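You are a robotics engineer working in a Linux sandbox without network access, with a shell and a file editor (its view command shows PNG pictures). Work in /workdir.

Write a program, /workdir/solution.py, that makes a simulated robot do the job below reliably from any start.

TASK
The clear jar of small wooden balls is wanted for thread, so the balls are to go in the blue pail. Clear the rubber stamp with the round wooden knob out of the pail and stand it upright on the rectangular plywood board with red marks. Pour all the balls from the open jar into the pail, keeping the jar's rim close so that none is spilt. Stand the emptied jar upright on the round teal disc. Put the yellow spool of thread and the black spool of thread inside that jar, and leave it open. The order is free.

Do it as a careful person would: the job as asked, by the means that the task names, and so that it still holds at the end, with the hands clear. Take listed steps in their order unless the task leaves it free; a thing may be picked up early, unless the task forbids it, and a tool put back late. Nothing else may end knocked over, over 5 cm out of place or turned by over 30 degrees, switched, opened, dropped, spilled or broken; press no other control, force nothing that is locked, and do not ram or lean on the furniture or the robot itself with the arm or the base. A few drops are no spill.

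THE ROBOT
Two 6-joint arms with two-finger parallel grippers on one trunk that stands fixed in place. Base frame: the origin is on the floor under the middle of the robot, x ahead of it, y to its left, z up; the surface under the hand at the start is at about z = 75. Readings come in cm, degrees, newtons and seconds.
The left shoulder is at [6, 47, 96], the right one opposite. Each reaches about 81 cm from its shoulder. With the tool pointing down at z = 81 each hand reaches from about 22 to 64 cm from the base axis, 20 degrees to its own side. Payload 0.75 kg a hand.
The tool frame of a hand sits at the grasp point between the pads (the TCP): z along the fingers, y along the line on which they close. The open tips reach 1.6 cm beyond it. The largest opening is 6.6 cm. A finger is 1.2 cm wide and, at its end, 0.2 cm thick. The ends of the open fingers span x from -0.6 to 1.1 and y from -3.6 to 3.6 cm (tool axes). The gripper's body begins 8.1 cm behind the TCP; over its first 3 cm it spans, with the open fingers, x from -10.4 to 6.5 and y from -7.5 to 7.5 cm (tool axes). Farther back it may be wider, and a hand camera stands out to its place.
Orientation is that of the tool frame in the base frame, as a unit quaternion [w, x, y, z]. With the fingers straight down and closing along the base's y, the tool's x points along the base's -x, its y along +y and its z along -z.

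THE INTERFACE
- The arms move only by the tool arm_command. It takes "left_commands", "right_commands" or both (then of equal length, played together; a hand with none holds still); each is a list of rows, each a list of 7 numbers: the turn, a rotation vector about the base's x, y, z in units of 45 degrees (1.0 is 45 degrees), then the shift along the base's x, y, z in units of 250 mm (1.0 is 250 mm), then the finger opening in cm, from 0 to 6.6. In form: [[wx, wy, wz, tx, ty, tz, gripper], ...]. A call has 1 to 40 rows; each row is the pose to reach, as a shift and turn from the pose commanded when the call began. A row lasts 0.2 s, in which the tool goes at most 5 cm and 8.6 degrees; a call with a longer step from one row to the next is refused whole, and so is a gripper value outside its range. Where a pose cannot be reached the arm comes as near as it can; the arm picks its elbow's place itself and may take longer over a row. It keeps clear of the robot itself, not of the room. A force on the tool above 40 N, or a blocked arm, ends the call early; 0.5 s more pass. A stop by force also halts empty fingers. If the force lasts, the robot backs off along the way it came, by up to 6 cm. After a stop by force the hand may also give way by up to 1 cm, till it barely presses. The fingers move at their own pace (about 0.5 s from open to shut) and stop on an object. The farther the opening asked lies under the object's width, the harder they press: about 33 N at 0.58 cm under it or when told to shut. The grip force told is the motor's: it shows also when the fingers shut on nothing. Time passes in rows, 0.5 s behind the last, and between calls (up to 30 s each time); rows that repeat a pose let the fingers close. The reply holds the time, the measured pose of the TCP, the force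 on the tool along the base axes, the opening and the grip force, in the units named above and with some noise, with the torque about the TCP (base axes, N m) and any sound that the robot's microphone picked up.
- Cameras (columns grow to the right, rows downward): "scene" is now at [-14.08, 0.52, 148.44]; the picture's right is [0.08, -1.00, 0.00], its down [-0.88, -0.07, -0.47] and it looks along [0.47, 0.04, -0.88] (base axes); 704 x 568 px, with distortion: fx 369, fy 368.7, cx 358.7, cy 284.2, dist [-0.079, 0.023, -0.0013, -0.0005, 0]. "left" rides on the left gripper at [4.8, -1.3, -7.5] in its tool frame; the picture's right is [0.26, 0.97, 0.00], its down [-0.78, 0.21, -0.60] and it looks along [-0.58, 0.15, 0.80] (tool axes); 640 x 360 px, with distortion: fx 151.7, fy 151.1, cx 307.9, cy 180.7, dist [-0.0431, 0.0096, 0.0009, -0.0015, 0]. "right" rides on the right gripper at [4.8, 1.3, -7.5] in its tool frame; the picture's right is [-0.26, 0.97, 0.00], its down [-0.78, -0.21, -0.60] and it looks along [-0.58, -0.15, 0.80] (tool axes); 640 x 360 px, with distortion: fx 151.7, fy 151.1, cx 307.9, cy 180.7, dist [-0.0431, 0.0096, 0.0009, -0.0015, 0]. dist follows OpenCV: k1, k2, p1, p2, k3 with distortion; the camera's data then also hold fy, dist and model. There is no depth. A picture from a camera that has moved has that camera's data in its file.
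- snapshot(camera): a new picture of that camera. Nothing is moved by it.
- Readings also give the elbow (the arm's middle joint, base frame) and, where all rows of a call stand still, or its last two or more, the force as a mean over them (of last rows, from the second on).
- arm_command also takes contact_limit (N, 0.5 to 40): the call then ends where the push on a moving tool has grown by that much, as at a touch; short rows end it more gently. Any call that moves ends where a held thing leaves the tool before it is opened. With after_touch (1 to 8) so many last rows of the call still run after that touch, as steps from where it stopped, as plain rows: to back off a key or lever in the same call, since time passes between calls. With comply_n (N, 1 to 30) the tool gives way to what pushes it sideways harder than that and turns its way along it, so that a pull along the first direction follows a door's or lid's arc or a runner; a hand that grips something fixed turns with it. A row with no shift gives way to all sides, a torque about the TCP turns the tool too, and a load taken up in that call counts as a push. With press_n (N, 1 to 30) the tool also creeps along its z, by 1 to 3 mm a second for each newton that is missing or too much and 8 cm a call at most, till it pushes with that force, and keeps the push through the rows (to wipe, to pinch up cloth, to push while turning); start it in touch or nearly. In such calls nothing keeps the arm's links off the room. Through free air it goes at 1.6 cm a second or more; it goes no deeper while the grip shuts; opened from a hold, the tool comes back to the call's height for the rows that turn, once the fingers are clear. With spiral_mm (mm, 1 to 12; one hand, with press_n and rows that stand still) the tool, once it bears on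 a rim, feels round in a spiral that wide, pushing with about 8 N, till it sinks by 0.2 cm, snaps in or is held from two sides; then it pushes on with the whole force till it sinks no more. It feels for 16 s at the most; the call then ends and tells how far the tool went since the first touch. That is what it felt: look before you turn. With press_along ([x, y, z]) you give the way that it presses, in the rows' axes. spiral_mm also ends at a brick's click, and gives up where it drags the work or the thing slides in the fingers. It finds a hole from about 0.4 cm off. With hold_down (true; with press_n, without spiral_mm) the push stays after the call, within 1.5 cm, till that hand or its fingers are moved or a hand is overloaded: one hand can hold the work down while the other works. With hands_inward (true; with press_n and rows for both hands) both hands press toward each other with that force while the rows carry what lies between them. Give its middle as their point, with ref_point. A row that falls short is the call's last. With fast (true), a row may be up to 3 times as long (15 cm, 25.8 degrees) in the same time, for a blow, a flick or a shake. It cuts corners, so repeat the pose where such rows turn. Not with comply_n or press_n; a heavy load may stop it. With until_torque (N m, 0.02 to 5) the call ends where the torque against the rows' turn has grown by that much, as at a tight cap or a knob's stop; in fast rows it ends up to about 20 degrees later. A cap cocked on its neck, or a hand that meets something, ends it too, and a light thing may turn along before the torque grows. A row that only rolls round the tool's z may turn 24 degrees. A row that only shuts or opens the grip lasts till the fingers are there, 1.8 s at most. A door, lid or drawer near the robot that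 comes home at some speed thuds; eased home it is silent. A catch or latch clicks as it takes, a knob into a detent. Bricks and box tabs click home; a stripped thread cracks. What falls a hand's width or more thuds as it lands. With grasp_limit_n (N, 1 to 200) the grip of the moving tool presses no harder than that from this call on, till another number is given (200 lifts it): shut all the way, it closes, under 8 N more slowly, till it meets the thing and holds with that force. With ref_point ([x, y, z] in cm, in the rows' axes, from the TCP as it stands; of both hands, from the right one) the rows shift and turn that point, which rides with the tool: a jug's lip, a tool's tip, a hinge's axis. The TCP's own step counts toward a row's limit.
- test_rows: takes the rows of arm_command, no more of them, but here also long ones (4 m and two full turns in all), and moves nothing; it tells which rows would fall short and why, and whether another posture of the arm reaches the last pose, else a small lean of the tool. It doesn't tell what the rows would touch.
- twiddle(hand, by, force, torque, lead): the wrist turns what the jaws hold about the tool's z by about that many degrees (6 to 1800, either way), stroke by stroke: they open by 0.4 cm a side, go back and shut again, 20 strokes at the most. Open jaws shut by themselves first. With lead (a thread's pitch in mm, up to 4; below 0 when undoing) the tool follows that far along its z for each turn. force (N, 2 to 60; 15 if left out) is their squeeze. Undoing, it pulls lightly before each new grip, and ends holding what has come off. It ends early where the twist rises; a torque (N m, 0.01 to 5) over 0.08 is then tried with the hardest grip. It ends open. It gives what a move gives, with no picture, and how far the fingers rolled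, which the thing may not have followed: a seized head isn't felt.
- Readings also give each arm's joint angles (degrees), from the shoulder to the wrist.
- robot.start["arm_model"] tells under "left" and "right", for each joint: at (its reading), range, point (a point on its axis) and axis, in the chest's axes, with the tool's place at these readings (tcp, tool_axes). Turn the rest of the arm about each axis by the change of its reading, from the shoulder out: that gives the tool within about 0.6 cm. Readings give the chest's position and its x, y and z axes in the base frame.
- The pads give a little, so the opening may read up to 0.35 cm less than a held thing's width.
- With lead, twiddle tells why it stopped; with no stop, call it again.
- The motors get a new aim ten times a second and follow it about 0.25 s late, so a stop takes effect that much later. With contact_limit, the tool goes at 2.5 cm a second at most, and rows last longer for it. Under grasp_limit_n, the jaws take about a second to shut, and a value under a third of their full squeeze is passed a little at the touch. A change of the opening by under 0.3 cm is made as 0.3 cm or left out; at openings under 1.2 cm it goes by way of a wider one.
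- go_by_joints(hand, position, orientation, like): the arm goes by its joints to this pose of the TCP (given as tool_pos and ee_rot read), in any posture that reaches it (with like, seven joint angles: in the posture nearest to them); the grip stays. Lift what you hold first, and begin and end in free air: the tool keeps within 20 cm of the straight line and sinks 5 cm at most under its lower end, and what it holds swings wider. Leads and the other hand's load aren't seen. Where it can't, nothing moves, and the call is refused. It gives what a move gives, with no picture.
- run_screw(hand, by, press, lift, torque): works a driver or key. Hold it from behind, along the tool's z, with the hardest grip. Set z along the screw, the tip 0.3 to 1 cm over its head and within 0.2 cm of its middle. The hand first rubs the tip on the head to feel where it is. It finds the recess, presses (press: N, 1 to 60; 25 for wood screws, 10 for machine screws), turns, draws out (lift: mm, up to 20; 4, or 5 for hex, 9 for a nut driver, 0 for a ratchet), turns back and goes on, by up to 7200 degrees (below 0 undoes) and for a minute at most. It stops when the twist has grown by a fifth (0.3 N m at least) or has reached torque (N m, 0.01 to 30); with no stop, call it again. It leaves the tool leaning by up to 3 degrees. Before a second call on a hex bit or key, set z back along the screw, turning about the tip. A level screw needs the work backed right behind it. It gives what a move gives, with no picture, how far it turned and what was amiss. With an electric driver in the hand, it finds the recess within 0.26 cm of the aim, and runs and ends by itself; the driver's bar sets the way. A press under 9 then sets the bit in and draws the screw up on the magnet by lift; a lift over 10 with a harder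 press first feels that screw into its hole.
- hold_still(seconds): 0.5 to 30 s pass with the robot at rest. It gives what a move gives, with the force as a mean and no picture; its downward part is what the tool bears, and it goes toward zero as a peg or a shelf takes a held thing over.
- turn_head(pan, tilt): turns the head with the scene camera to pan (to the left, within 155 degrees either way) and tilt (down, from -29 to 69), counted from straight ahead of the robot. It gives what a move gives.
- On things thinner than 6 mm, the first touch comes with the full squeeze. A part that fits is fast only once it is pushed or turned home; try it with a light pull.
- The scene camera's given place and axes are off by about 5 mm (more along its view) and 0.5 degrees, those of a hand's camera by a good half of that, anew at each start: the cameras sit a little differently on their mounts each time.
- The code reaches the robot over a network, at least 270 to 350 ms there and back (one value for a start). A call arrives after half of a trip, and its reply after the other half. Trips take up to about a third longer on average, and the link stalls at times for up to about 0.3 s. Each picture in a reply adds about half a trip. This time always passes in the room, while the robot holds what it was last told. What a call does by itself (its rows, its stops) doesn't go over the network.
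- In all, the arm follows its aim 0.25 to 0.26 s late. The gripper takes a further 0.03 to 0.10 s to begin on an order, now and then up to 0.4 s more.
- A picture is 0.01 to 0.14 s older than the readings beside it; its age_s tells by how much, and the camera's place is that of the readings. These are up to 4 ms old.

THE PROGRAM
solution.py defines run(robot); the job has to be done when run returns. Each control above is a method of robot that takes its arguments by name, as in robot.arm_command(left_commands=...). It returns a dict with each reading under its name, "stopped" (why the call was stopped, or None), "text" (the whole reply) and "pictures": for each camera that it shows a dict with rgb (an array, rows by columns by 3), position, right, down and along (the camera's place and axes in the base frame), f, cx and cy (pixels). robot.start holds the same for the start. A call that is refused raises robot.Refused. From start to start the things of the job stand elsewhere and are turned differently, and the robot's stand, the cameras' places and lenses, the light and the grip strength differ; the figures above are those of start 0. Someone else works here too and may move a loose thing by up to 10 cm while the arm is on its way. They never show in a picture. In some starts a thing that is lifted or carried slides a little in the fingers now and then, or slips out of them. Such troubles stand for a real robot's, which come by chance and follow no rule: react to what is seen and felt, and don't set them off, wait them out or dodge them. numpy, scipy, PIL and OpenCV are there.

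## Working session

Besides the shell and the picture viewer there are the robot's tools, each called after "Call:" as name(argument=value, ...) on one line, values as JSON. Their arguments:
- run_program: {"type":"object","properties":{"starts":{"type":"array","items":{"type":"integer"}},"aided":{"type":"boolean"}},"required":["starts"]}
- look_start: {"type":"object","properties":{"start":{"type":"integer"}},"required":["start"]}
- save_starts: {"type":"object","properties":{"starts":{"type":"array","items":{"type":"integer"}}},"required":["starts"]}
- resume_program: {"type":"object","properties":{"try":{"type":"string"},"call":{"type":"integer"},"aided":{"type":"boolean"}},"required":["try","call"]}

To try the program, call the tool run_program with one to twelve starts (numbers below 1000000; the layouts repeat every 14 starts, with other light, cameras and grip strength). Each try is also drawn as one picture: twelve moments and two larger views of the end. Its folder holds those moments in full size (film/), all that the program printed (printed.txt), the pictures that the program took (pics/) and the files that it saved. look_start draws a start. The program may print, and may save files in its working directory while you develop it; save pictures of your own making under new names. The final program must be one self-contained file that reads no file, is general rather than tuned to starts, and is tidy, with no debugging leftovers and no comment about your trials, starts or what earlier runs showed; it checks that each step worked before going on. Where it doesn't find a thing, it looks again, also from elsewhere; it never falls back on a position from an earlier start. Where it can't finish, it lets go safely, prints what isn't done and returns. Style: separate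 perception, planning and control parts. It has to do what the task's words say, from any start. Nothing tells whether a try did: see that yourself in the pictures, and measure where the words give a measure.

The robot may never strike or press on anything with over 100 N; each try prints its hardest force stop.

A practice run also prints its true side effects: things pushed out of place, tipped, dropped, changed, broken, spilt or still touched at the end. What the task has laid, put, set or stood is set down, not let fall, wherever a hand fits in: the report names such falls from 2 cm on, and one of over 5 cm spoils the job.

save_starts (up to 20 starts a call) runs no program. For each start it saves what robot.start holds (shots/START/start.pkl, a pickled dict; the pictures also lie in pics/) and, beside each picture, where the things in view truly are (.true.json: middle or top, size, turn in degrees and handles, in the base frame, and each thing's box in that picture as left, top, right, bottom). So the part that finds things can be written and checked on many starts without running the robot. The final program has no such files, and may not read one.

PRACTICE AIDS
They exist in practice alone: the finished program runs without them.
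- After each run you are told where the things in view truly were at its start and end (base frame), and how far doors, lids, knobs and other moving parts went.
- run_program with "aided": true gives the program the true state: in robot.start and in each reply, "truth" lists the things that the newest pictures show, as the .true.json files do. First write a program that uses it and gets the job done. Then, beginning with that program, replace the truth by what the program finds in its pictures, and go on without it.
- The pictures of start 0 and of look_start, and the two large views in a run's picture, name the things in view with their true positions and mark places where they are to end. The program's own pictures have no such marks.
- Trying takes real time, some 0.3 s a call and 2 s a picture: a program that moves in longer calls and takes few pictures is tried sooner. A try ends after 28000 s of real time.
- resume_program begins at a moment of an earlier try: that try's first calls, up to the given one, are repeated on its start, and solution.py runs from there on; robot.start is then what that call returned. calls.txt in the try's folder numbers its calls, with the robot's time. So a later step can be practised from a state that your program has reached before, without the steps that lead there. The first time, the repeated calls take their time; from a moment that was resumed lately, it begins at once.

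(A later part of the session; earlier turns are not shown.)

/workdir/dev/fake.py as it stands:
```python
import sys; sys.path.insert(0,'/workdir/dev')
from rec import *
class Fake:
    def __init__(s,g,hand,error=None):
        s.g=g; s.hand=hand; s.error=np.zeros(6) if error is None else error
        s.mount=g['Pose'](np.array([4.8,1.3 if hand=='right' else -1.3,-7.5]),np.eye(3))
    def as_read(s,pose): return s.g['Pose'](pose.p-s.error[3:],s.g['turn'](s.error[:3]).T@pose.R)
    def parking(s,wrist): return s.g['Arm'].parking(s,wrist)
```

```bash
cd /workdir && cat src/c_planning.py
```

```text
# ======================================================================================
# Planning
# ======================================================================================

SHOULDERS = {"left": np.array([6.0, 47.0, 96.0]), "right": np.array([6.0, -47.0, 96.0])}
UPPER_ARM, UPPER_ARM_BEND, FOREARM, HAND_LENGTH = 30.59, np.radians(11.24), 30.0, 19.98
JOINT_RANGES = np.array([(-175, 175), (-104, 70), (34, 178), (-175, 175), (-105, 126), (-175, 175)])

# The wrist is bent one way to reach down and the other way to reach ahead.
DOWN, AHEAD = 1, -1

# The gap that the hand keeps on its way from place to place.
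AMPLE = 2.5

# The hands work between the platform that carries the arms and tall things at the back of the table.
PLATFORM_TO, PLATFORM_TOP = 19.0, 84.0
CLUTTER_FROM, CLUTTER_TOP = 63.0, 93.0

# Roll and pitch of the tool while pouring; the dip keeps the gripper's body above the pail's rim.
TILTING = ((0, 5), (45, 15), (75, 25), (100, 30))
POURING = ((125, 30), (150, 25), (165, 14), (172, 2), (176, -10))
POUR_ROOM = 3.2

# Where a tipped thing can be pinched, in its own frame, and along which of its axes the fingers close.
TOPS = {"stamp": KNOB_HEIGHT, **dict.fromkeys(SPOOLS, SPOOL_HEIGHT - SPOOL_RADIUS)}
PINCHES = {"stamp": [*[((0, 0, KNOB_HEIGHT), axis) for axis in (0, 1)],
                     *[((0, y, STAMP_BLOCK / 2), axis) for y in (-2.3, 2.3) for axis in (0, 2)]],
           **dict.fromkeys(SPOOLS, [((0, 0, SPOOL_HEIGHT / 2), 1)])}
PINCH_DEPTH, PINCH_OPENING = 0.9, 6.0


class Grip(namedtuple("Grip", "name wrist load")):
    """A way to hold a thing; load is the thing's frame in tool axes."""

    def at(self, thing):
        """The tool's pose when the thing has this frame."""
        return thing.carry(self.load.inverse())

    def outline(self):
        body = BODIES[self.name]
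        return self.load.to_world(np.vstack([ring(body.radius, z) for z in np.linspace(0, body.height, 5)]))


def grips(name, wrist, pitches, height, depth):
    """Grips that put the point at this height on an upright thing's axis this far along the fingers."""
    return [Grip(name, wrist, pinching(height * UP, 0, pitch, depth).inverse()) for pitch in pitches]


def pinching(point, heading, pitch, depth):
    axes = tool_axes(heading, pitch)
    return Pose(point - axes @ [PAD_X, 0, depth], axes)


def tool_axes(heading, pitch, roll=0.0):
    """Fingers toward the heading, pitched below the level, closing sideways unless rolled."""
    return (turn(np.radians(heading) * UP) @ turn([0, np.radians(90 + pitch), 0])
            @ turn(np.radians(roll) * UP))


def pitch_of(pose):
    return np.degrees(np.arctan2(-pose.R[2, 2], -pose.R[2, 0]))


def bearing(arm, place):
    offset = place - SHOULDERS[arm.hand]
    return np.degrees(np.arctan2(offset[1], offset[0]))


def hand_points(opening):
    """The outline of fingers, rail, camera bracket, hand camera and wrist, in tool axes."""
    return np.vstack([
        finger_points(opening, step=1.35),
        lattice([-1.8, 1.8], np.linspace(-7.5, 7.5, 11), [-8.1, -10.3]),
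        lattice([-4.0, 2.8], np.linspace(-3, 3, 5), [-8.1, -10.3]),
        lattice(np.linspace(-10.6, -5.0, 5), np.linspace(-2.9, 2.9, 5), [-9.5]),
        lattice([-11.7], np.linspace(-2.9, 2.9, 5), [-11.0, -12.4, -13.7]),
        lattice([4.3, 6.5], np.linspace(-2.5, 2.5, 4), [-7.1, -9.3]),
        *[ring(3.5, z) for z in np.arange(-24.0, -11.0, 2.0)]])


def joint_angles(arm, wrist, pose):
    """The six joint angles for a tool pose; a pose out of reach gives the stretched arm."""
    pose = arm.as_read(pose)
    reach = pose.p - HAND_LENGTH * pose.R[:, 2] - SHOULDERS[arm.hand]
    length = np.clip(np.linalg.norm(reach), 1.0, UPPER_ARM + FOREARM - 0.01)
    yaw, lean = np.arctan2(reach[1], reach[0]), np.arctan2(np.hypot(*reach[:2]), reach[2])
    upper = lean - np.arccos((UPPER_ARM ** 2 + length ** 2 - FOREARM ** 2) / (2 * UPPER_ARM * length))
    fore = lean + np.arccos((FOREARM ** 2 + length ** 2 - UPPER_ARM ** 2) / (2 * FOREARM * length))
    rest = (turn(yaw * UP) @ turn([0, fore, 0])).T @ pose.R
    side = 1 if arm.hand == "right" else -1
    return np.degrees([side * yaw, upper - UPPER_ARM_BEND, fore - upper + UPPER_ARM_BEND,
                       side * np.arctan2(wrist * rest[1, 2], wrist * rest[0, 2]),
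                       wrist * np.arccos(np.clip(rest[2, 2], -1, 1)),
                       side * np.arctan2(wrist * rest[2, 1], -wrist * rest[2, 0])])


def steps(poses, length=3.0, angle=6.0):
    """The way through these poses in short steps, without the first pose."""
    path = []
    for start, end in zip(poses, poses[1:]):
        count = int(np.ceil(max(np.linalg.norm(end.p - start.p) / length, 1e-3,
                                np.degrees(np.linalg.norm(turn_of(end.R @ start.R.T))) / angle)))
        path += [start.blend(end, (k + 1) / count) for k in range(count)]
    return path


def ease(arm, wrist, path):
    """Degrees that the joints keep from their limits, from a straight wrist and from a flip."""
    angles = np.array([joint_angles(arm, wrist, pose) for pose in path])
    return min((angles - JOINT_RANGES[:, 0]).min(), (JOINT_RANGES[:, 1] - angles).min(),
               np.abs(angles[:, 4]).min() - 12, 60 - np.abs(np.diff(angles, axis=0)).max(initial=0))


def room(outline, path, things):
    """The least gap along a path between points that ride on the tool and the things."""
    points = np.array([pose.to_world(outline) for pose in path])
    gap = min(points[..., 2].min() - TABLE,
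              np.maximum(points[..., 0] - PLATFORM_TO, points[..., 2] - PLATFORM_TOP).min(),
              np.maximum(CLUTTER_FROM - points[..., 0], points[..., 2] - CLUTTER_TOP).min())
    for name, foot in things.items():
        out, up = np.linalg.norm((points - foot)[..., :2], axis=-1), points[..., 2] - foot[2]
        if name == "pail":
            off = out - np.interp(up, [0, PAIL_HEIGHT], [PAIL_FOOT_RADIUS, PAIL_RADIUS])
            side = np.sign([[flat_distance(pose.p, foot) - PAIL_RADIUS] for pose in path])
            beside = np.where([[pose.p[2] < RIM] for pose in path], side * off, np.abs(off))
            gap = min(gap, np.where(up < PAIL_HEIGHT, beside, np.hypot(off, up - PAIL_HEIGHT)).min())
        elif name in BODIES:
            gap = min(gap, np.hypot(np.maximum(out - BODIES[name].radius, 0),
                                    np.maximum(up - BODIES[name].height, 0)).min())
    return gap


def without(things, *names):
    return {name: place for name, place in things.items() if name not in names}


def support(place, things):
    """The place at the height of what lies under it."""
    for name, radius, height in (("pail", PAIL_FOOT_RADIUS, PAIL_FLOOR), ("disc", DISC_RADIUS, DISC_HEIGHT),
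                                 ("board", BOARD_WIDTH / 2, BOARD_HEIGHT)):
        if name in things and flat_distance(place, things[name]) < radius:
            return at_height(place, TABLE + height)
    return at_height(place, TABLE)


def retreat_from(pose):
    """The pose straight above from which the hand is free to turn, even out of the pail."""
    return Pose(at_height(pose.p, max(pose.p[2] + 5, RIM - 3)), pose.R)


def merit_of(arm, wrist, outline, path, things, least):
    """How well a path suits the arm and the room around it; below zero it is too tight."""
    gap = room(outline, path, things)
    spare = ease(arm, wrist, path) if gap >= least else -1
    return 1 + min(gap, AMPLE) + min(spare, 8) / 16 + min(spare, 24) / 60 if spare >= 0 else -1.0


def best_reach(arm, grip, place, opening, things):
    """Merit and frame of the best heading for the grip on a thing that stands at this place."""
    outline, options = hand_points(opening), []
    for swing in range(-140, 141, 10):
        thing = standing(place, bearing(arm, place) + swing)
        pose = grip.at(thing)
        back = [pose.shifted(-k * pose.R[:, 2]) for k in (8, 6, 4, 2)] if grip.wrist == AHEAD else []
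        path = [*back, pose, *steps([pose, retreat_from(pose)])]
        options.append((merit_of(arm, grip.wrist, outline, path, things, 0.4) - abs(swing) / 150, thing))
    return max(options, key=lambda option: option[0])


def plan_reach(arm, grip, place, opening, things):
    merit, thing = best_reach(arm, grip, place, opening, things)
    if merit < 0:
        raise Setback(f"there is no room for the hand with the {label(grip.name)}")
    return thing


def choose_grip(arm, candidates, opening, *sites):
    """The grip that suits all sites (place, things around it); earlier candidates are preferred."""
    scores = [min(best_reach(arm, grip, place, opening, things)[0] for place, things in sites)
              - 0.15 * rank for rank, grip in enumerate(candidates)]
    return candidates[int(np.argmax(scores))]


def plan_route(arm, wrist, outline, start, goal, things):
    """Up, across at the lowest height that clears everything, and down; None if there is no way.

    Up there the fingers are raised as far as the joints need it. Failing that, the way is a slope.
    """
    steepest, (low, high) = max(pitch_of(start), pitch_of(goal)), sorted([start.p[2], goal.p[2]])
    at_ends = ease(arm, wrist, [start]), ease(arm, wrist, [goal])
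    for needed in np.minimum([6.0, 0.5], min(at_ends) - 0.5):
        for height in np.r_[high + np.arange(0, 32, 2), np.arange(high - 3, low - 3, -3)]:
            for pitch in steepest - np.arange(0, 42, 3):
                across = [Pose(at_height(end.p, max(height, end.p[2])),
                               tool_axes(heading_of(end), min(pitch_of(end), pitch))) for end in (start, goal)]
                if room(outline, across[:1] + steps(across), things) < AMPLE:
                    break
                if ease(arm, wrist, steps([start, *across, goal])) >= needed:
                    return across + [goal]
    return None


def low_hand_points():
    """The hand without its fingertips, which come close to the support of a lying thing."""
    points = hand_points(PINCH_OPENING)
    return points[points[:, 2] < TIP - 2]


def plan_righting(arm, name, thing, places, things):
    """For a thing that lies flat: a grip near its top and a frame to stand it in at one of the places."""
    def option(place, spin, lying, raised):
        heading = direction_of(thing.R[:, 2]) + spin
        start = pinching(thing.to_world(TOPS[name] * UP), heading, lying, PINCH_DEPTH)
        grip = Grip(name, DOWN, start.inverse().carry(thing))
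        swing = bearing(arm, place) - bearing(arm, start.p)
        goal = Pose(start.p, tool_axes(heading + swing, raised)).carry(grip.load)
        goal = goal.shifted(place - place_of(name, goal))
        end = grip.at(goal)
        path = [start, *steps([start, retreat_from(start), retreat_from(end), end])]
        return merit_of(arm, DOWN, low_hand_points(), path, things, 1.2), (grip, goal)

    for place in places:
        merit, plan = max(option(place, 0, 130, 40), option(place, 180, 45, 135), key=lambda option: option[0])
        if merit > 2.5:
            return plan
    return None


def plan_pinches(arm, name, thing, things):
    """Grips from above on a tipped thing, the best first; the closing fingers draw it to their middle."""
    outline, options = low_hand_points(), []

    def option(point, axis, spin, skew, pitch, aside):
        pose = pinching(point, direction_of(axis) + spin + skew, pitch, PINCH_DEPTH)
        pose = pose.shifted(aside * pose.R[:, 1])
        merit = merit_of(arm, DOWN, outline, [pose, *steps([pose, retreat_from(pose)])], things, -0.3)
        return merit * (1 - axis[2] ** 2) - abs(skew) / 100 - abs(aside) / 4, pose

    variants = lattice((0, -15, 15, -30, 30), (90, 80, 70, 64, 58, 52), (0, -0.5, 0.5, -1, 1))
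    for site, axis in PINCHES[name]:
        if abs(thing.R[2, axis]) < 0.72 and site[1] * thing.R[2, 1] > -1:
            for spin in (-90, 90):
                options.append(max((option(thing.to_world(site), thing.R[:, axis], spin, *variant)
                                    for variant in variants), key=lambda option: option[0]))
    return [Grip(name, DOWN, pose.inverse().carry(thing))
            for merit, pose in sorted(options, key=lambda option: -option[0]) if merit >= 0]


def plan_relaying(arm, name, thing, free_places, things):
    """A grip on a tipped thing, and a frame to lay it down in from which it can be stood up."""
    places = sorted(free_places, key=lambda place: abs(flat_distance(place, SHOULDERS[arm.hand]) - 36))[:24:2]
    centred = thing.shifted(-place_of(name, thing))
    for grip in plan_pinches(arm, name, thing, things):
        outline = np.vstack([hand_points(PINCH_OPENING), grip.outline()])
        start = retreat_from(grip.at(thing))
        if not plan_route(arm, DOWN, outline, start, arm.parking(DOWN), things):
            continue
        for place in places:
            for heading in bearing(arm, place) + np.array([90, -90, 70, -70, 110, -110]):
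                goal = standing(place, heading - direction_of(thing.R[:, 2])).carry(centred)
                end = grip.at(goal)
                if (merit_of(arm, DOWN, low_hand_points(), [end, retreat_from(end)], things, 1.2) > 2.5
                        and all(plan_righting(arm, name, resting(name, place, heading + skew, ON_SIDE),
                                              [place], things) for skew in (0, -15, 15))
                        and plan_route(arm, DOWN, outline, start, retreat_from(end), things)):
                    return grip, goal
    raise Setback(f"the {label(name)} lies where the hand cannot stand it up")


def plan_view(arm, point, heading, steepest, distance, things):
    """The way to a pose whose camera sees a point just clear of the fingers; None if there is none."""
    outline = arm.outline()
    for farther, swing, pitch in lattice((0, 4), (0, -30, 30, -60, 60), range(steepest, 40, -4)):
        axes = tool_axes(heading + swing, pitch)
        pose = Pose(point - axes @ (arm.mount.p + [0, 0, distance + farther]), axes)
        if ease(arm, DOWN, [pose]) > 12 and room(outline, [pose, retreat_from(pose)], things) > 1.5:
            return plan_route(arm, DOWN, outline, arm.pose, pose, things)
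    return None


def plan_pour(arm, grip, pail):
    """Tool poses that turn the jar over, its lip as near the pail's middle and rim as the hand allows.

    Till the balls are about to roll, the whole hand stays above the rim.
    """
    mouth = grip.load.to_world(ring(MOUTH_RADIUS, JAR_HEIGHT, 24))
    outline = np.vstack([hand_points(2 * JAR_RADIUS), grip.outline()])
    lips = sorted(lattice(np.arange(-5.0, -1.9, 0.5), [0], RIM + np.arange(1, 18, 0.5)),
                  key=lambda lip: lip[2] - lip[0])

    def pouring(roll, pitch, above):
        axes = tool_axes(0, pitch, roll)
        lowest = min(mouth @ axes.T, key=lambda point: point[2])
        for lip in lips:
            pose = Pose(lip - lowest, axes)
            if room(outline, [pose], {"pail": TABLE * UP}) >= POUR_ROOM:
                break
        return pose.shifted(above * max(RIM + POUR_ROOM - pose.to_world(outline)[:, 2].min(), 0) * UP)

    local = ([pouring(*turns, True) for turns in TILTING] + [pouring(*turns, False) for turns in POURING])
    options = []
    for swing in range(-50, 51, 10):
        frame = Pose(at_height(pail, 0), turn(np.radians(bearing(arm, pail) + swing) * UP))
        poses = [frame.carry(pose) for pose in local]
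        options.append((min(ease(arm, AHEAD, poses[:1] + steps(poses)), 12) - abs(swing) / 20, poses))
    score, poses = max(options, key=lambda option: option[0])
    if score < -2:
        raise Setback("the arm cannot turn the jar over the pail")
    return poses[:len(TILTING)], poses[len(TILTING):]
```

```bash
cd /workdir && cat src/d_control.py; cat dev/tail.py
```

```text
# ======================================================================================
# Control
# ======================================================================================

PARKING = {DOWN: (24.0, 112.0, 88.0), AHEAD: (38.0, 102.0, 5.0)}  # ahead of shoulder, height, pitch

# A hand on its way down has met something when it falls this far behind against the lesser
# of these forces, or when it feels the greater.
STALL, BEARING, FIRM = 0.85, 3.0, 18.0


class Arm:
    """One arm with its hand camera. Its pose is the motors' reading, corrected by that camera.

    things holds the place of each thing on the table; the arm avoids them and notes those it moves.
    """

    def __init__(self, robot, hand, things):
        self.robot, self.hand, self.things = robot, hand, things
        self.opening, self.held = OPEN, None
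        self.held_width, self.taken_at, self.slid = 0.0, None, False
        self.error, self.located_at = np.zeros(6), None
        self.update(robot.start)
        view = View(robot.start["pictures"][hand])
        self.stated_mount = self.mount = self.read.inverse().carry(view.pose)
        self.mount_fit, self.table = 0.5, None
        self.calibrate(view)

    def update(self, reply):
        w, x, y, z = reply[f"{self.hand}_ee_rot"]
        self.read = Pose(np.array(reply[f"{self.hand}_tool_pos"], float),
                         Rotation.from_quat([x, y, z, w]).as_matrix())
        self.joints = np.array(reply[f"{self.hand}_joint angles"], float)
        self.width = reply[f"{self.hand}_gripper_width"]
        self.squeeze = reply[f"{self.hand}_gripper_force"]
        self.upward_force = reply[f"{self.hand}_force"][2]

    def corrected(self, error):
        return Pose(self.read.p + error[3:], turn(error[:3]) @ self.read.R)

    def as_read(self, pose):
        return Pose(pose.p - self.error[3:], turn(self.error[:3]).T @ pose.R)

    @property
    def pose(self):
        return self.corrected(self.error)

    @property
    def wrist(self):
        return DOWN if self.joints[5] > 0 else AHEAD

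    def outline(self):
        points = hand_points(self.width)
        return np.vstack([points, self.held.outline()]) if self.held else points

    def load(self):
        """The frame of the thing in the hand."""
        return self.pose.carry(self.held.load)

    def calibrate(self, view):
        """Keep the best fit of the camera's mount to the open fingertips."""
        if self.width > OPEN - 0.1 and self.mount_fit < 0.9:
            shift, fit = find_camera_mount(view, self.read)
            if fit > self.mount_fit:
                self.mount, self.mount_fit = self.stated_mount.shifted(shift), fit

    def look(self, survey=None):
        """A picture from the hand; with a survey, the hand also finds its own pose in it."""
        view = View(self.robot.snapshot(camera=self.hand)["pictures"][self.hand])
        self.read = view.pose.carry(self.stated_mount.inverse())
        self.calibrate(view)
        view.pose = self.pose.carry(self.mount)
        for side in (1, -1):
            finger = finger_points(self.width, length=7.0)
            finger = np.vstack([finger[finger[:, 1] * side > 0],
                                lattice([-4.0], side * (self.width / 2 + np.array([0.4, 7.0])), [-8.0])])
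            view.hide(self.pose.to_world(finger))
        if survey is not None:
            self.locate(view, survey)
        if self.table is None:
            self.table = table_colour(view)
        view.table = self.table
        return view

    def locate(self, view, survey):
        """Update the pose correction, trusting the old one the less the more the joints have turned."""
        change = 90.0 if self.located_at is None else np.abs(self.joints - self.located_at).max()
        spread = np.repeat([np.radians(min(0.5 + change / 24, 4.0)), min(0.15 + change / 120, 0.9)], 3)
        error = locate_hand(view, survey, lambda e: self.corrected(e).carry(self.mount), self.error, spread)
        if error is not None:
            self.error, self.located_at = error, self.joints
            view.pose = self.pose.carry(self.mount)

    def level(self, view, point, height):
        """Correct the hand's height by a point that it sees and whose true height is known."""
        self.error[5] += np.clip(height - point[2], -1.6, 1.6)
        view.pose = self.pose.carry(self.mount)
        return at_height(point, height)

    def command(self, rows, **options):
        reply = self.robot.arm_command(**{f"{self.hand}_commands": rows}, **options)
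        self.update(reply)
        self.check_hold()
        if reply["stopped"]:
            raise Setback(f"the {self.hand} hand was stopped ({reply['stopped']})")

    def check_hold(self):
        """Notice by the fingers' opening and squeeze that the held thing has slid or is gone."""
        if not self.held or (abs(self.width - self.held_width) < 0.35 and self.squeeze > 5):
            return
        self.update(self.robot.hold_still(seconds=0.5))
        name = self.held.name
        if self.width < 1.0:
            self.note_left()
            raise Setback(f"the {label(name)} slipped out of the fingers")
        if abs(self.width - self.held_width) >= 0.35 and not self.slid:
            self.held_width, self.slid = self.width, True
            raise Setback(f"the {label(name)} has slid in the fingers")

    def row(self, pose):
        """The row that takes the hand from where it is to the pose."""
        rotation = turn_of(self.as_read(pose).R @ self.read.R.T)
        return [*map(float, np.degrees(rotation) / 45), *map(float, (pose.p - self.pose.p) / 25),
                float(self.opening)]

    def move(self, *poses, pace=1.0):
        poses = list(poses)
        while poses:
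            path = []
            while poses and len(path) < 22:
                start = path[-1] if path else self.pose
                leg = steps([start, poses[0]], 3.5 * pace, 6.0 * pace)
                if len(path) + len(leg) <= 22:
                    poses.pop(0)
                path = (path + leg)[:22]
            self.command([self.row(pose) for pose in path])
            if np.linalg.norm(path[-1].p - self.pose.p) > 4.5:
                raise Setback(f"the {self.hand} hand falls short of its way")

    def settle(self, pose, tolerance=0.2, pace=0.5):
        """Move to the pose, then make up for what the soft joints leave undone."""
        for _ in range(5):
            if np.linalg.norm(pose.p - self.pose.p) < tolerance:
                return
            self.move(pose, pace=pace)
        if np.linalg.norm(pose.p - self.pose.p) > tolerance + 0.6:
            raise Setback(f"the {self.hand} hand does not get to its place")

    def travel(self, goal):
        route = plan_route(self, self.wrist, self.outline(), self.pose, goal, self.things)
        if route is None:
            raise Setback(f"there is no free way for the {self.hand} hand")
        self.move(*route)

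    def parking(self, wrist):
        ahead, height, pitch = PARKING[wrist]
        return Pose(at_height(SHOULDERS[self.hand] + [ahead, 0, 0], height), tool_axes(0, pitch))

    def park(self):
        """Go out of the head camera's sight of the table."""
        if np.linalg.norm(self.pose.p - self.parking(self.wrist).p) > 6:
            self.travel(self.parking(self.wrist))

    def bend_wrist(self, wrist):
        """Change over to the other posture of the wrist, away from the things."""
        if self.wrist != wrist:
            self.park()
            like = np.insert(joint_angles(self, wrist, self.parking(wrist)), 2, 0.0)
            goal = self.as_read(self.parking(wrist))
            quaternion = np.roll(Rotation.from_matrix(goal.R).as_quat(), 1)
            self.update(self.robot.go_by_joints(hand=self.hand, position=goal.p.tolist(),
                                              orientation=quaternion.tolist(), like=like.tolist()))

    def set_opening(self, opening):
        self.opening = min(opening, OPEN)
        self.command([self.row(self.pose)] * 2)

    def grasp(self, grip, thing, widths):
        """Shut the fingers on the thing; their opening must then lie between the two widths."""
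        before = self.opening
        self.set_opening(0.0)
        if not widths[0] < self.width < widths[1]:
            self.set_opening(before)
            raise Setback(f"the fingers did not take the {label(grip.name)}")
        load = self.pose.inverse().carry(thing)
        self.held = grip._replace(load=load.shifted((grip.load.p - load.p) * [0, 1, 0]))
        self.held_width, self.taken_at, self.slid = self.width, self.pose, False
        del self.things[grip.name]

    def note_left(self):
        """The held thing stays behind, on what is under it."""
        self.things[self.held.name] = support(place_of(self.held.name, self.load()), self.things)
        self.held = None

    def release_in_mouth(self):
        """Open the fingers a little; where they wedge in the jar's mouth, shut them and try higher up."""
        opening = self.width + 0.55
        self.note_left()
        for _ in range(4):
            self.set_opening(opening)
            if self.width > opening - 0.15:
                return
            self.set_opening(0.0)
            self.settle(self.pose.shifted(0.7 * UP), 0.3)
        raise Setback("the fingers have no room to open")

    def sink(self, pose, start):
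        """Go down from this far above the pose in small steps; True if something holds the hand up."""
        self.settle(pose.shifted((start + 1.8) * UP), 0.5)
        self.move(pose.shifted(start * UP), pace=0.5)
        behind = 0.0
        while self.upward_force < FIRM and behind < (STALL if self.upward_force > BEARING else 2 * STALL):
            height = self.pose.p[2]
            if height < pose.p[2] + 0.1:
                return False
            step = min(0.35, height - pose.p[2])
            self.move(Pose(at_height(pose.p, height - step), pose.R))
            behind = max(behind + step - 1.3 * (height - self.pose.p[2]), 0.0)
        return True

    def unload(self):
        """Stop pressing down, so that the hand does not drop or scrape when it lets go."""
        for _ in range(3):
            self.move(self.pose.shifted(0.4 * UP))
            if self.upward_force < 2 * BEARING:
                return

    def set_down(self, pose, early=2.4):
        """Lower the held thing till it bears on its support, at most this much above the pose, and let go."""
        if not self.sink(pose.shifted(-2 * UP), early + 2):
            raise Setback(f"the {label(self.held.name)} finds nothing to stand on")
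        if self.pose.p[2] > pose.p[2] + early + 0.2:
            raise Setback(f"the {label(self.held.name)} meets something on its way down")
        self.unload()
        self.note_left()
        self.set_opening(OPEN)
        self.withdraw()

    def put_back(self):
        """Set the held thing down where it was taken."""
        if flat_distance(self.pose.p, self.taken_at.p) > 3:
            self.travel(self.taken_at.shifted(8 * UP))
        self.set_down(self.taken_at, 4.0)

    def withdraw(self):
        """Take the fingers off the thing between them, or lift what they hold."""
        pose = self.pose
        if self.wrist == DOWN:
            self.move(retreat_from(pose), pace=0.5)
        else:
            self.move(pose.shifted(5 * UP if self.held else 3.5 * UP - 4 * pose.R[:, 2]), pace=0.5)


# ---- development only ----
import pickle as _pickle, time as _time, traceback as _tb, sys as _sys
np.set_printoptions(suppress=True, linewidth=220, precision=2)
_LOG, _VIEWS = [], []
_TRACE = open("trace.txt", "w")
_print = print
def _trace(*a): _print(*a, file=_TRACE, flush=True)
def print(*a, **k): _trace(*a); _print(*a)
def note(*a): _trace("   .", *a)
def _caller():
    f = _sys._getframe(2); names = []
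    while f:
        n = f.f_code.co_name
        if f.f_code.co_filename == _caller.__code__.co_filename and not n.startswith(("_", "<")) and n not in ("run", "call", "command", "move"): names.append(n)
        f = f.f_back
    return "/".join(names[::-1][-3:])
class _Rec:
    def __init__(s, robot):
        s._r = robot; s.start = dict(robot.start); s.Refused = robot.Refused; s.n = 0
        s.start["pictures"] = dict(s.start.get("pictures") or {})
        for h in ("left", "right"):
            if h not in s.start["pictures"]: s.start["pictures"][h] = s.snapshot(camera=h)["pictures"][h]
    def __getattr__(s, name):
        fn = getattr(s._r, name)
        def call(**kw):
            rep = fn(**kw); s.n += 1
            _LOG.append((name, kw, rep, _caller()))
            if name == "snapshot": _trace(f"#{s.n} {_caller()} snapshot {kw['camera']}")
            else:
                h = kw.get("hand") or ("left" if "left_commands" in kw else "right")
                rows = kw.get(h + "_commands")
                last = f"{len(rows)} rows d{np.array(rows[-1][3:6])*25} g{rows[-1][6]:.1f}" if rows else name
                extra = [k for k in rep if "out of reach" in k] + ([rep["stopped"]] if rep["stopped"] else []) + [f"{k}={rep[k]}" for k in rep if "sound" in k or "hear" in k]
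                _trace(f"#{s.n} t{rep['t']:.0f} {_caller()} {h[0]} {last} -> {np.array(rep[h+'_tool_pos'])} F{np.array(rep[h+'_force']).round(0)} w{rep[h+'_gripper_width']}", *extra)
            return rep
        return call
_look = Arm.look
def _dbg_look(self, *a, **k):
    old = self.error.copy()
    v = _look(self, *a, **k)
    if hasattr(v, "matches") or (a and a[0] is not None): note("located", np.degrees(self.error[:3]), self.error[3:], "matches", getattr(v, "matches", None), "" if (old != self.error).any() else "FAILED")
    _VIEWS.append(dict(n=self.robot.n, hand=self.hand, pose=tuple(v.pose), tool=tuple(self.pose), table=v.table, width=self.width, hidden=np.packbits(v.hidden), error=self.error.copy(), held=None if not self.held else (self.held.name, self.held.wrist, tuple(self.held.load))))
    return v
Arm.look = _dbg_look
_run = run
def run(robot):
    t0 = _time.time()
    try:
        _run(_Rec(robot))
    except Exception:
        print(_tb.format_exc()[-900:])
    finally:
        start = {k: v for k, v in robot.start.items()}
        slim = [(n, kw, {k: ({c: {a: b for a, b in p.items() if a != "rgb"} for c, p in v.items()} if k == "pictures" else v) for k, v in rep.items()}, c) for n, kw, rep, c in _LOG]
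        _pickle.dump(dict(start=start, log=slim, views=_VIEWS), open("log.pkl", "wb"))
        print("calls", len(_LOG), "real %.0f s" % (_time.time() - t0), "cpu %.0f s" % _time.process_time())
```

```bash
cd /workdir && cat src/e_job.py
```

```text
# ======================================================================================
# The job
# ======================================================================================

STAMP_GRIPS = grips("stamp", DOWN, (81, 76, 70, 62), KNOB_HEIGHT, PINCH_DEPTH)
JAR_GRIPS = grips("jar", AHEAD, (30, 35, 40), 4.7, -0.5)
SPOOL_PITCHES, SPOOL_OVERLAP = (90, 82, 74, 66, 58), 0.9
STAMP_OPENING, SPOOL_OPENING = 5.4, 4.8
STAMP_SEARCH = lattice(np.arange(30.0, 55.0, 12.0), np.arange(-8.0, 53.0, 12.0), [TABLE])

# The fingertips stay this far above the jar's rim: in its mouth they have no room to open.
ABOVE_MOUTH = 0.25

# How far off the middle the stamp may stand on the board, and the jar on the disc.
ON_BOARD, ON_DISC = 2.2, 1.8

GOALS = {"stamp": "standing the stamp on the board", "balls": "pouring the balls into the pail",
         "jar": "standing the jar on the disc",
         **{name: f"putting the {label(name)} in the jar" for name in SPOOLS}}
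MOST_STEPS, MOST_SETBACKS = 40, 10


class Job:
    def __init__(self, robot):
        self.robot = robot
        self.things, self.seen, self.done = {}, set(), set()
        self.arms = self.left, self.right = Arm(robot, "left", self.things), Arm(robot, "right", self.things)
        self.survey, self.poured = None, False
        self.setbacks = Counter()
        robot.turn_head(pan=0, tilt=50)

    # Looking.

    def head_view(self):
        view = View(self.robot.snapshot(camera="scene")["pictures"]["scene"])
        view.table = table_colour(view) if self.survey is None else self.survey.table
        return view

    def find(self, name, view):
        """Note where a thing is; False if it does not show in this view."""
        if name in SPOOLS:
            place = next(iter(self.spool_places(name, view)), None)
        elif name == "jar":
            place = find_clear_jar(view, self.things["jar"], 12.0) if self.poured else find_full_jar(view)
        else:
            place = {"pail": find_pail, "board": find_board, "disc": find_disc}[name](view)
        if place is None and name == "board" and name in self.things:
            place = fit_board(view, self.things[name])
        if place is None:
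            return False
        self.things[name] = place
        self.seen.add(name)
        if name == "jar" and "balls" in self.done:
            self.done |= {spool for spool in SPOOLS if thread_area(view, place, spool) > 0.5}
            note("thread", [thread_area(view, place, spool) for spool in SPOOLS])
        return True

    def spool_places(self, name, view):
        """Where a view shows something like this spool outside the jar, the likeliest first."""
        return [place for place in (find_spool(view, name), *find_threads(view, name)) if place is not None
                and not ("jar" in self.seen and flat_distance(place, self.things["jar"]) < 4.2)]

    def look_around(self):
        """Survey the table with both hands out of the way, and strike off what no longer holds."""
        for arm in self.arms:
            arm.park()
        self.survey, self.seen = self.head_view(), set()
        held = {arm.held.name for arm in self.arms if arm.held}
        for name in ("pail", "board", "disc", "jar", *SPOOLS):
            if name in SPOOLS and name in self.done:
                self.things.pop(name, None)
            elif name not in held:
                self.find(name, self.survey)
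        if "stamp" in self.done and flat_distance(self.things["stamp"], self.things["board"]) > ON_BOARD + 1:
            self.done.remove("stamp")
        self.done.discard("jar")
        if "balls" in self.done and "jar" not in held:
            if flat_distance(self.need("jar"), self.things["disc"]) < ON_DISC:
                self.things["jar"][2] = TABLE + DISC_HEIGHT
                self.done.add("jar")
        note("things", {k: v[:2].round(1).tolist() for k, v in self.things.items()}, "unseen", set(self.things) - set(self.seen), sorted(self.done))

    def look_down(self, arm, point, distance, steepest=72, heading=None):
        """A hand's view of a point from above; None if the hand cannot get there."""
        heading = bearing(arm, point) if heading is None else heading
        route = plan_view(arm, point, heading, steepest, distance, self.things)
        if route is None:
            return None
        arm.move(*route)
        return arm.look(self.survey)

    def sweep(self, arm):
        """A hand's views of its half of the table from one place after another."""
        arm.bend_wrist(DOWN)
        for y in (-34, -16, 2):
            view = self.look_down(arm, np.array([42.0, y if arm is self.right else -y, TABLE]), 38, 58)
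            if view is not None:
                yield view

    def need(self, name):
        """The place of a thing; if the survey does not show it, a hand looks for it."""
        if name not in self.seen:
            arm = self.left if self.right.held or (name == "board" and not self.left.held) else self.right
            found = any(self.find(name, view) for view in self.sweep(arm))
            arm.park()
            if not found:
                raise Setback(f"the {label(name)} is not to be seen")
        return self.things[name]

    def check_unmoved(self, name):
        before = self.things[name]
        if not self.find(name, self.head_view()) or flat_distance(before, self.things[name]) > 1.2:
            raise Setback(f"the {name} is no longer where it was")

    def pail_under(self, arm, view):
        """The pail's foot as the hand above it sees it."""
        rim = find_rim(view, self.things["pail"], 6.0)
        note("rim", rim, view.score, self.things["pail"])
        if rim is None or flat_distance(rim, self.things["pail"]) > 5.5:
            raise Setback("the pail is no longer where it was")
        return arm.level(view, rim, RIM) - PAIL_HEIGHT * UP

    def sight(self, arm, view, name, near, reach, rests):
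        """The frame of the stamp or a spool as a hand sees it from above; None if it is not there."""
        if name in SPOOLS and rests == [UPRIGHT]:
            flange = find_flange(view, near + SPOOL_HEIGHT * UP, reach)
            thing = flange and standing(ranged(view, flange) - SPOOL_HEIGHT * UP)
        else:
            thing = find_body(view, name, near, reach, rests)
        note("sight", name, round(float(view.score), 2), getattr(view, "scores", ""), thing and (place_of(name, thing), round(direction_of(thing.R[:, 2])), rest_of(thing)))
        if thing is None:
            return None
        place = place_of(name, thing)
        if any(flat_distance(place, self.things[other]) < 3.5 for other in without(self.things, name)
               if other in BODIES):
            return None
        self.things[name] = arm.level(view, place, support(place, self.things)[2])
        return thing.shifted(self.things[name] - place)

    # Taking things from above.

    def take(self, arm, grip, thing, opening, heights):
        """Close in on a thing from above, looking again at each height, then pinch and lift it."""
        name, place = grip.name, place_of(grip.name, thing)
        arm.opening = opening
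        if flat_distance(arm.pose.p, grip.at(thing).p) > 12 or abs(turn_of(arm.pose.R.T @ grip.at(thing).R)).max() > 0.3:
            arm.travel(grip.at(thing).shifted((heights[0] + 2) * UP))
        tilt, roll = rest = rest_of(thing)
        rests = [rest] if rest in RESTS else [(tilt + extra, roll) for extra in (0, -5, 5)]
        for height, reach, survey in zip(heights, (2.5, 1.5), (self.survey if name in SPOOLS else None, None)):
            arm.settle(grip.at(thing).shifted(height * UP), 0.5)
            seen = self.sight(arm, arm.look(survey), name, place, reach, rests)
            if seen is None or abs(seen.R[:, 2] @ thing.R[:, 2]) < 0.95:
                raise Setback(f"the {label(name)} is no longer where it was")
            thing, place = thing.shifted(self.things[name] - place), self.things[name]
        arm.settle(grip.at(thing))
        arm.grasp(grip, thing, (2.4 if is_upright(thing) else 1.2, 3.6))
        arm.withdraw()

    def raise_up(self, arm, name, thing):
        """Stand a tipped thing up, or first lay it where there is room for that."""
        others, place = without(self.things, name), place_of(name, thing)
        free = find_free_places(self.survey)
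        nearest = list(spaced(sorted(free, key=lambda other: flat_distance(other, place)), 5.0))[:6]
        places = [others["board"], *nearest, place] if name == "stamp" else [*nearest, place]
        grip, goal = (rest_of(thing) in RESTS and plan_righting(arm, name, thing, places, others)
                      or plan_relaying(arm, name, thing, free, others))
        note("raise", place_of(name, goal), is_upright(goal), heading_of(grip.at(thing)) - bearing(arm, thing.p), pitch_of(grip.at(thing)), grip.load.inverse().p)
        self.take(arm, grip, thing, PINCH_OPENING, (8.0, 3.2))
        arm.travel(retreat_from(arm.held.at(goal)))
        arm.set_down(arm.held.at(goal))

    # The stamp.

    def clear_stamp(self):
        """Bring the stamp one step nearer to standing on the board, or see that it does."""
        arm = self.left
        self.need("pail")
        self.need("board")
        if not arm.held:
            stamp, view = self.seek_stamp()
            if not is_upright(stamp):
                self.raise_up(arm, "stamp", stamp)
                return
            if self.is_on_board(stamp, view):
                self.done.add("stamp")
                return
            others = without(self.things, "stamp")
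            grip = choose_grip(arm, STAMP_GRIPS, STAMP_OPENING, (stamp.p, others))
            self.take(arm, grip, plan_reach(arm, grip, stamp.p, STAMP_OPENING, others), STAMP_OPENING, (9.0, 3.2))
        self.stand_stamp()

    def seek_stamp(self):
        """Look for the stamp where it was last, in the pail, on the board and then round about."""
        arm, pail = self.left, self.things["pail"]
        last = self.things.get("stamp", pail)
        first = pail if flat_distance(last, pail) < PAIL_RADIUS else last
        elsewhere = sorted(STAMP_SEARCH, key=lambda place: flat_distance(place, last))
        arm.opening = OPEN
        for place in spaced([first, pail, self.things["board"], *elsewhere], 3.0):
            distance, rests = (28, RESTS + LEANING) if place is pail else (21, RESTS)
            view = self.look_down(arm, at_height(place, TABLE + KNOB_HEIGHT), distance)
            if view is not None:
                if place is pail:
                    place = self.things["pail"] = self.pail_under(arm, view)
                stamp = self.sight(arm, view, "stamp", support(place, self.things), 7.0, rests)
                if stamp is not None:
                    return stamp, view
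        raise Setback("the stamp is not to be seen")

    def is_on_board(self, stamp, view):
        """Compare stamp and board in one picture, and note the stamp's place if it is right."""
        board = self.things["board"]
        seen = fit_board(view, board) if flat_distance(stamp.p, board) < 5 else None
        offset = stamp.p - (board if seen is None else seen)
        note("board", seen, board, offset)
        if flat_distance(offset, (0, 0)) > ON_BOARD:
            return False
        self.things["stamp"] = board + offset
        return True

    def stand_stamp(self):
        arm = self.left
        goal = plan_reach(arm, arm.held, self.things["board"], OPEN, self.things)
        arm.travel(arm.held.at(goal).shifted(11 * UP))
        arm.look(self.survey)
        self.check_unmoved("board")
        arm.set_down(arm.held.at(goal))

    # The jar.

    def empty_jar(self):
        self.need("pail")
        self.need("disc")
        if not self.right.held:
            self.take_jar(support(self.need("jar"), self.things))
        if "balls" not in self.done:
            self.pour()
        self.stand_jar()

    def take_jar(self, foot):
        arm, others = self.right, without(self.things, "jar")
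        grip = choose_grip(arm, JAR_GRIPS, OPEN, (foot, others), (self.things["disc"], others))
        jar = plan_reach(arm, grip, foot, OPEN, others)
        back = -grip.at(jar).R[:, 2]
        arm.opening = OPEN
        arm.bend_wrist(AHEAD)
        arm.travel(grip.at(jar).shifted(10 * back + 3 * UP))
        for reach, survey, distance in ((3.0, self.survey, 7.0), (1.2, None, 3.8), (0.8, None, 2.6)):
            view = arm.look(survey)
            foot = find_clear_jar(view, jar.p, reach)
            note("jar", foot, view.score)
            if foot is None:
                raise Setback("the jar is no longer where it was")
            jar = Pose(foot, jar.R)
            arm.settle(grip.at(jar).shifted(distance * back), distance / 20)
        arm.settle(grip.at(jar))
        arm.grasp(grip, jar, (2 * JAR_RADIUS - 0.8, 2 * JAR_RADIUS + 0.4))
        arm.withdraw()

    def pour(self):
        arm = self.right
        tilting, pouring = plan_pour(arm, arm.held, self.things["pail"])
        arm.travel(tilting[0])
        try:
            arm.move(*tilting[1:])
            shift = self.pail_under(arm, arm.look()) - self.things["pail"]
            self.tip_out([pose.shifted(shift) for pose in pouring])
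        finally:
            if arm.held:
                arm.move(*[pose.shifted(2 * UP) for pose in tilting[::-1]])

    def tip_out(self, poses):
        """Turn the jar over till it is empty; balls that lodge at its shoulder are shaken out."""
        arm = self.right
        self.poured = True
        arm.move(poses[0], pace=0.7)
        arm.move(*poses[1:-1], pace=0.5)
        for _ in range(4):
            arm.move(poses[-2], poses[-3].shifted(2 * UP), pace=0.5)
            left = ball_area(arm.look(), arm.load())
            note("balls", left)
            if left < 0.12:
                self.done.add("balls")
                break
            arm.move(*poses[-2:], pace=0.5)
            arm.move(*[Pose(poses[-1].p, poses[-1].R @ turn(roll * UP)) for roll in (-0.2, 0.0) * 3])
        arm.move(*[pose.shifted(2 * UP) for pose in poses[1::-1]])
        if "balls" not in self.done:
            raise Setback("balls stay in the jar")

    def stand_jar(self):
        arm = self.right
        goal = plan_reach(arm, arm.held, self.things["disc"], OPEN, self.things)
        pose = arm.held.at(goal)
        arm.travel(pose.shifted(-9 * pose.R[:, 2] + 2 * UP))
        disc = find_disc(arm.look(self.survey), around(goal.p, 3))
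        note("disc", disc, goal.p)
        if disc is None or flat_distance(disc, goal.p) > 1.2:
            self.check_unmoved("disc")
        if disc is not None:
            pose = pose.shifted((disc - goal.p) / 2)
        arm.move(pose.shifted(5.5 * UP))
        arm.set_down(pose)

    # The spools.

    def stow(self, name):
        arm = self.right
        arm.bend_wrist(DOWN)
        if not arm.held:
            spool = self.seek_spool(name)
            if not is_upright(spool):
                self.raise_up(arm, name, spool)
                return
            others = without(self.things, name)
            candidates = grips(name, DOWN, SPOOL_PITCHES, SPOOL_HEIGHT, TIP - SPOOL_OVERLAP)
            grip = choose_grip(arm, candidates, SPOOL_OPENING, (spool.p, others),
                               (self.things["jar"] + 6 * UP, without(others, "jar")))
            self.take(arm, grip, plan_reach(arm, grip, spool.p, SPOOL_OPENING, others), SPOOL_OPENING, (8.0, 2.3))
        self.put_in_jar()

    def seek_spool(self, name):
        """Look closely at each place where the survey, or else the hand, shows something like the spool."""
        arm = self.right
        arm.opening = OPEN
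        overviews = chain([self.survey], self.sweep(arm))
        for place in spaced((place for view in overviews for place in self.spool_places(name, view)), 2.5):
            view = self.look_down(arm, place + 2 * UP, 18)
            spool = view and self.sight(arm, view, name, support(place, self.things), 3.5, [UPRIGHT, ON_SIDE])
            if spool is not None:
                return spool
        raise Setback(f"the {label(name)} is not to be seen")

    def sight_jar(self, view, near, reach):
        """Foot of the jar in the view of the hand that carries a spool; the disc gives the hand's height."""
        if view is None:
            raise Setback("the hand cannot get over the jar")
        arm = self.right
        view.hide(arm.pose.to_world(arm.held.outline()))
        disc = range_disc(view, near + self.things["disc"] - self.things["jar"])
        note("disc", disc)
        if disc is not None:
            arm.level(view, disc, TABLE + DISC_HEIGHT)
        jar = find_clear_jar(view, near, reach)
        note("jar", jar, view.score, near)
        if jar is None:
            raise Setback("the jar is no longer where it was")
        return jar

    def put_in_jar(self):
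        arm, grip, jar = self.right, self.right.held, self.things["jar"]
        heading = heading_of(plan_reach(arm, grip, jar + 6 * UP, 3.5, without(self.things, "jar")))
        jar = self.sight_jar(self.look_down(arm, jar + 4 * UP, 21, 70, heading), jar, 3.0)
        arm.settle(grip.at(standing(jar + (JAR_HEIGHT + 2.0) * UP, heading)), 0.6)
        jar = self.sight_jar(arm.look(self.survey), jar, 1.0)
        pose = grip.at(standing(jar + (JAR_HEIGHT + 0.6) * UP, heading))
        arm.settle(pose, 0.25)
        tips = pose.to_world(finger_points(arm.width))[:, 2].min()
        if arm.sink(pose.shifted((jar[2] + JAR_HEIGHT + ABOVE_MOUTH - tips) * UP), 1.5):
            arm.unload()
        note("rests", arm.pose.p, pitch_of(arm.pose))
        arm.release_in_mouth()
        arm.withdraw()

    # Carrying on till all is done.

    def next_step(self):
        """What to do next, as the name of the thing and the task; None for both when all is done."""
        if "stamp" not in self.done:
            return "stamp", self.clear_stamp
        if "jar" not in self.done:
            return "jar", self.empty_jar
        left = sorted((name for name in SPOOLS if name not in self.done), key=lambda name: self.setbacks[name] // 3)
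        if not left:
            return None, None
        name = self.right.held.name if self.right.held else left[0]
        return name, lambda: self.stow(name)

    def work(self):
        for _ in range(MOST_STEPS):
            name = None
            try:
                self.look_around()
                name, task = self.next_step()
                if task is None:
                    return
                self.lay_down(lambda arm: arm.held.name != name)
                task()
            except (Setback, self.robot.Refused) as setback:
                self.recover(setback)
                self.setbacks[name] += 1
                if self.setbacks[name] >= MOST_SETBACKS:
                    return

    def lay_down(self, condition):
        """Put back what a hand holds, if the condition applies to that hand."""
        for arm in self.arms:
            if arm.held and condition(arm):
                arm.put_back()

    def recover(self, setback):
        """Note what went wrong, put back what is badly held and get the hands clear."""
        for _ in range(3):
            print(f"Setback: {setback}.")
            try:
                self.lay_down(lambda arm: arm.slid or not is_upright(arm.taken_at.carry(arm.held.load)))
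                for arm in self.arms:
                    if arm.pose.p[2] < RIM - 4:
                        arm.withdraw()
                return
            except (Setback, self.robot.Refused) as another:
                setback = another

    def finish(self):
        """Let go of everything, take the hands away and tell what is not done."""
        for _ in range(3):
            try:
                self.lay_down(lambda arm: True)
                for arm in self.arms:
                    arm.park()
                break
            except (Setback, self.robot.Refused) as setback:
                self.recover(setback)
        undone = [text for name, text in GOALS.items() if name not in self.done]
        print("Not done: " + "; ".join(undone) + "." if undone else "The job is done.")


def run(robot):
    job = Job(robot)
    job.work()
    job.finish()
```

```bash
cd /workdir && ls runs | tail -15; cat /tmp/t4.py 2>/dev/null; grep -v sink runs/020_start53/trace.txt | grep -n -B4 -A2 'jar is no longer' | cut -c1-190 | head -60
```

```text
019_start27
019_start7
019_start9
020_start45
020_start47
020_start48
020_start49
020_start50
020_start51
020_start52
020_start53
020_start54
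020_start55
020_start56
020_start57
import sys; sys.path.insert(0,'/workdir/dev')
from fake import *
load_src(globals())
from multiprocessing import Pool
def one(path):
    r=Run(path,globals()); tr=open(path+'/trace.txt').read(); ns=r.find('take_jar/look'); 
    ns=ns[:2]+ns[-3:] if path.endswith('53') else ns[:3]
    out=path[-11:]
    for n in ns:
        v=r.view(n); i=tr.index(f'\n#{n} ')
        m=re.search(r"\. jar \[(.*?)\]",tr[i:]); near=np.array(m.group(1).split(),float)
        a=match_body(v,glass_edges(v),'jar',[standing(near)],1.5)
        b=match_body(v,glass_edges(v),'jar',[standing(near)],1.5,1.6)
        side=v.tool.R[:,1]*[1,1,0]
        nul=[max(match_body(v,glass_edges(v),'jar',[standing(near+k*side)],2.0,d).score for k in (-7,7)) for d in (0,1.6)]
        out+=f" | {a.score:.3f} {b.score:.3f} nul {nul[0]:.3f} {nul[1]:.3f} {a.pose.p[0]:.1f} {a.pose.p[1]:.1f} > {b.pose.p[0]:.1f} {b.pose.p[1]:.1f} {b.pose.p[2]:.1f}"
    w=re.search(r"take_jar/grasp.* w([\d.]+)",tr); return out+f" w{w and w.group(1)}"
with Pool(2) as p:
    for o in p.map(one,sorted(glob.glob('/workdir/runs/020_start*'))+sorted(glob.glob('/workdir/runs/016_start*'))): print(o)
48-   . jar [ 50.73 -19.88  75.  ] 0.09588466473479769
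49-#45 t94 empty_jar/take_jar/settle r 3 rows d[-0.06  1.41 -4.41] g6.6 -> [ 49.78 -25.38  83.22] F[ 2. -1.  5.] w6.6
50-#46 empty_jar/take_jar/look snapshot right
51-   . jar None 0.09269945709793656
52:Setback: the jar is no longer where it was.
53-#47 t96 work/recover/withdraw r 4 rows d[-0.48 -3.44  5.49] g6.6 -> [ 49.29 -28.63  87.1 ] F[15.  2. -8.] w6.6
54-#48 t101 look_around/park/travel r 21 rows d[ -5.29 -18.37  14.9 ] g6.6 -> [ 44.35 -47.14 102.88] F[14. -2. -3.] w6.6
--
61-#52 t111 empty_jar/take_jar/settle r 4 rows d[ 0.2   1.22 -5.27] g6.6 -> [ 49.56 -25.68  82.94] F[-12.  -2.   7.] w6.6
62-#53 t112 empty_jar/take_jar/settle r 1 rows d[0.45 0.28 0.27] g6.6 -> [ 49.99 -25.37  83.05] F[-13.  -3.   5.] w6.6
63-#54 empty_jar/take_jar/look snapshot right
64-   . jar None 0.08599447321008753
65:Setback: the jar is no longer where it was.
66-#55 t114 work/recover/withdraw r 4 rows d[-0.5  -3.42  5.51] g6.6 -> [ 49.83 -28.53  87.25] F[15.  3. -9.] w6.6
67-#56 t119 look_around/park/travel r 21 rows d[ -5.83 -18.47  14.75] g6.6 -> [ 44.36 -47.12 103.  ] F[13. -2. -2.] w6.6
--
74-#60 t129 empty_jar/take_jar/settle r 4 rows d[ 0.21  1.26 -5.3 ] g6.6 -> [ 49.58 -25.63  82.85] F[-13.  -2.   6.] w6.6
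75-#61 t130 empty_jar/take_jar/settle r 1 rows d[0.43 0.23 0.36] g6.6 -> [ 50.05 -25.46  83.1 ] F[-14.  -2.   6.] w6.6
76-#62 empty_jar/take_jar/look snapshot right
77-   . jar None 0.09119483570993682
78:Setback: the jar is no longer where it was.
79-#63 t132 work/recover/withdraw r 4 rows d[-0.5  -3.43  5.5 ] g6.6 -> [ 49.81 -28.57  87.33] F[15.  1. -9.] w6.6
80-#64 t137 look_around/park/travel r 21 rows d[ -5.81 -18.43  14.67] g6.6 -> [ 44.36 -47.06 102.87] F[15. -2. -3.] w6.6
--
87-#68 t147 empty_jar/take_jar/settle r 4 rows d[ 0.2   1.25 -5.24] g6.6 -> [ 49.63 -25.59  83.09] F[-6. -3.  6.] w6.6
88-#69 t148 empty_jar/take_jar/settle r 1 rows d[0.38 0.19 0.12] g6.6 -> [ 49.95 -25.45  83.01] F[-15.  -3.   6.] w6.6
89-#70 empty_jar/take_jar/look snapshot right
90-   . jar None 0.09036483882386008
91:Setback: the jar is no longer where it was.
92-#71 t150 work/recover/withdraw r 4 rows d[-0.49 -3.43  5.5 ] g6.6 -> [ 49.84 -28.67  87.24] F[15.  2. -9.] w6.6
93-#72 t155 look_around/park/travel r 21 rows d[ -5.84 -18.33  14.76] g6.6 -> [ 44.32 -47.06 102.86] F[15. -2. -3.] w6.6
```

```bash
cd /workdir && for d in runs/020_start* runs/018_start* runs/017_start*; do echo "$d: $(grep -A2 'take_jar/look snapshot' $d/trace.txt | grep -E '\. (jar|located)' | sed -E 's/.*matches ([0-9a-zA-Z]+) ?(FAILED)?/m\1\2/; s/.*jar (\[.*\]|None) (0\.[0-9]{3}).*/\2/' | tr '\n' ' ')"; done 2>/dev/null | cut -c1-200
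```

```text
runs/020_start45: m16 0.152 0.168 0.168 
runs/020_start47: m31 0.168 0.156 0.157 
runs/020_start48: m15 0.159 0.167 0.140 
runs/020_start49: m28 0.153 0.160 0.160 
runs/020_start50: m30 0.134 0.131 0.126 
runs/020_start51: m18 0.145 0.146 0.146 
runs/020_start52: m34 0.150 0.155 0.160 m22 0.143 0.148 0.150 
runs/020_start53: m10FAILED 0.095 0.092 m11FAILED 0.116 0.085 m6FAILED 0.116 0.091 m7FAILED 0.113 0.090 m12 0.106 0.111 0.106 
runs/020_start54: m20 0.156 0.166 0.163 
runs/020_start55: m19 0.161 0.146 0.149 
runs/020_start56: m33 0.157 0.143 0.159 
runs/020_start57: m22 0.141 0.144 0.153 
runs/018_start9: 
runs/017_start0: 
runs/017_start1: 
runs/017_start11: 
runs/017_start12: 
runs/017_start13: 
runs/017_start2: 
runs/017_start3: 
runs/017_start4: 
runs/017_start5: 
runs/017_start6: 
runs/017_start7: 
runs/017_start9: 
```

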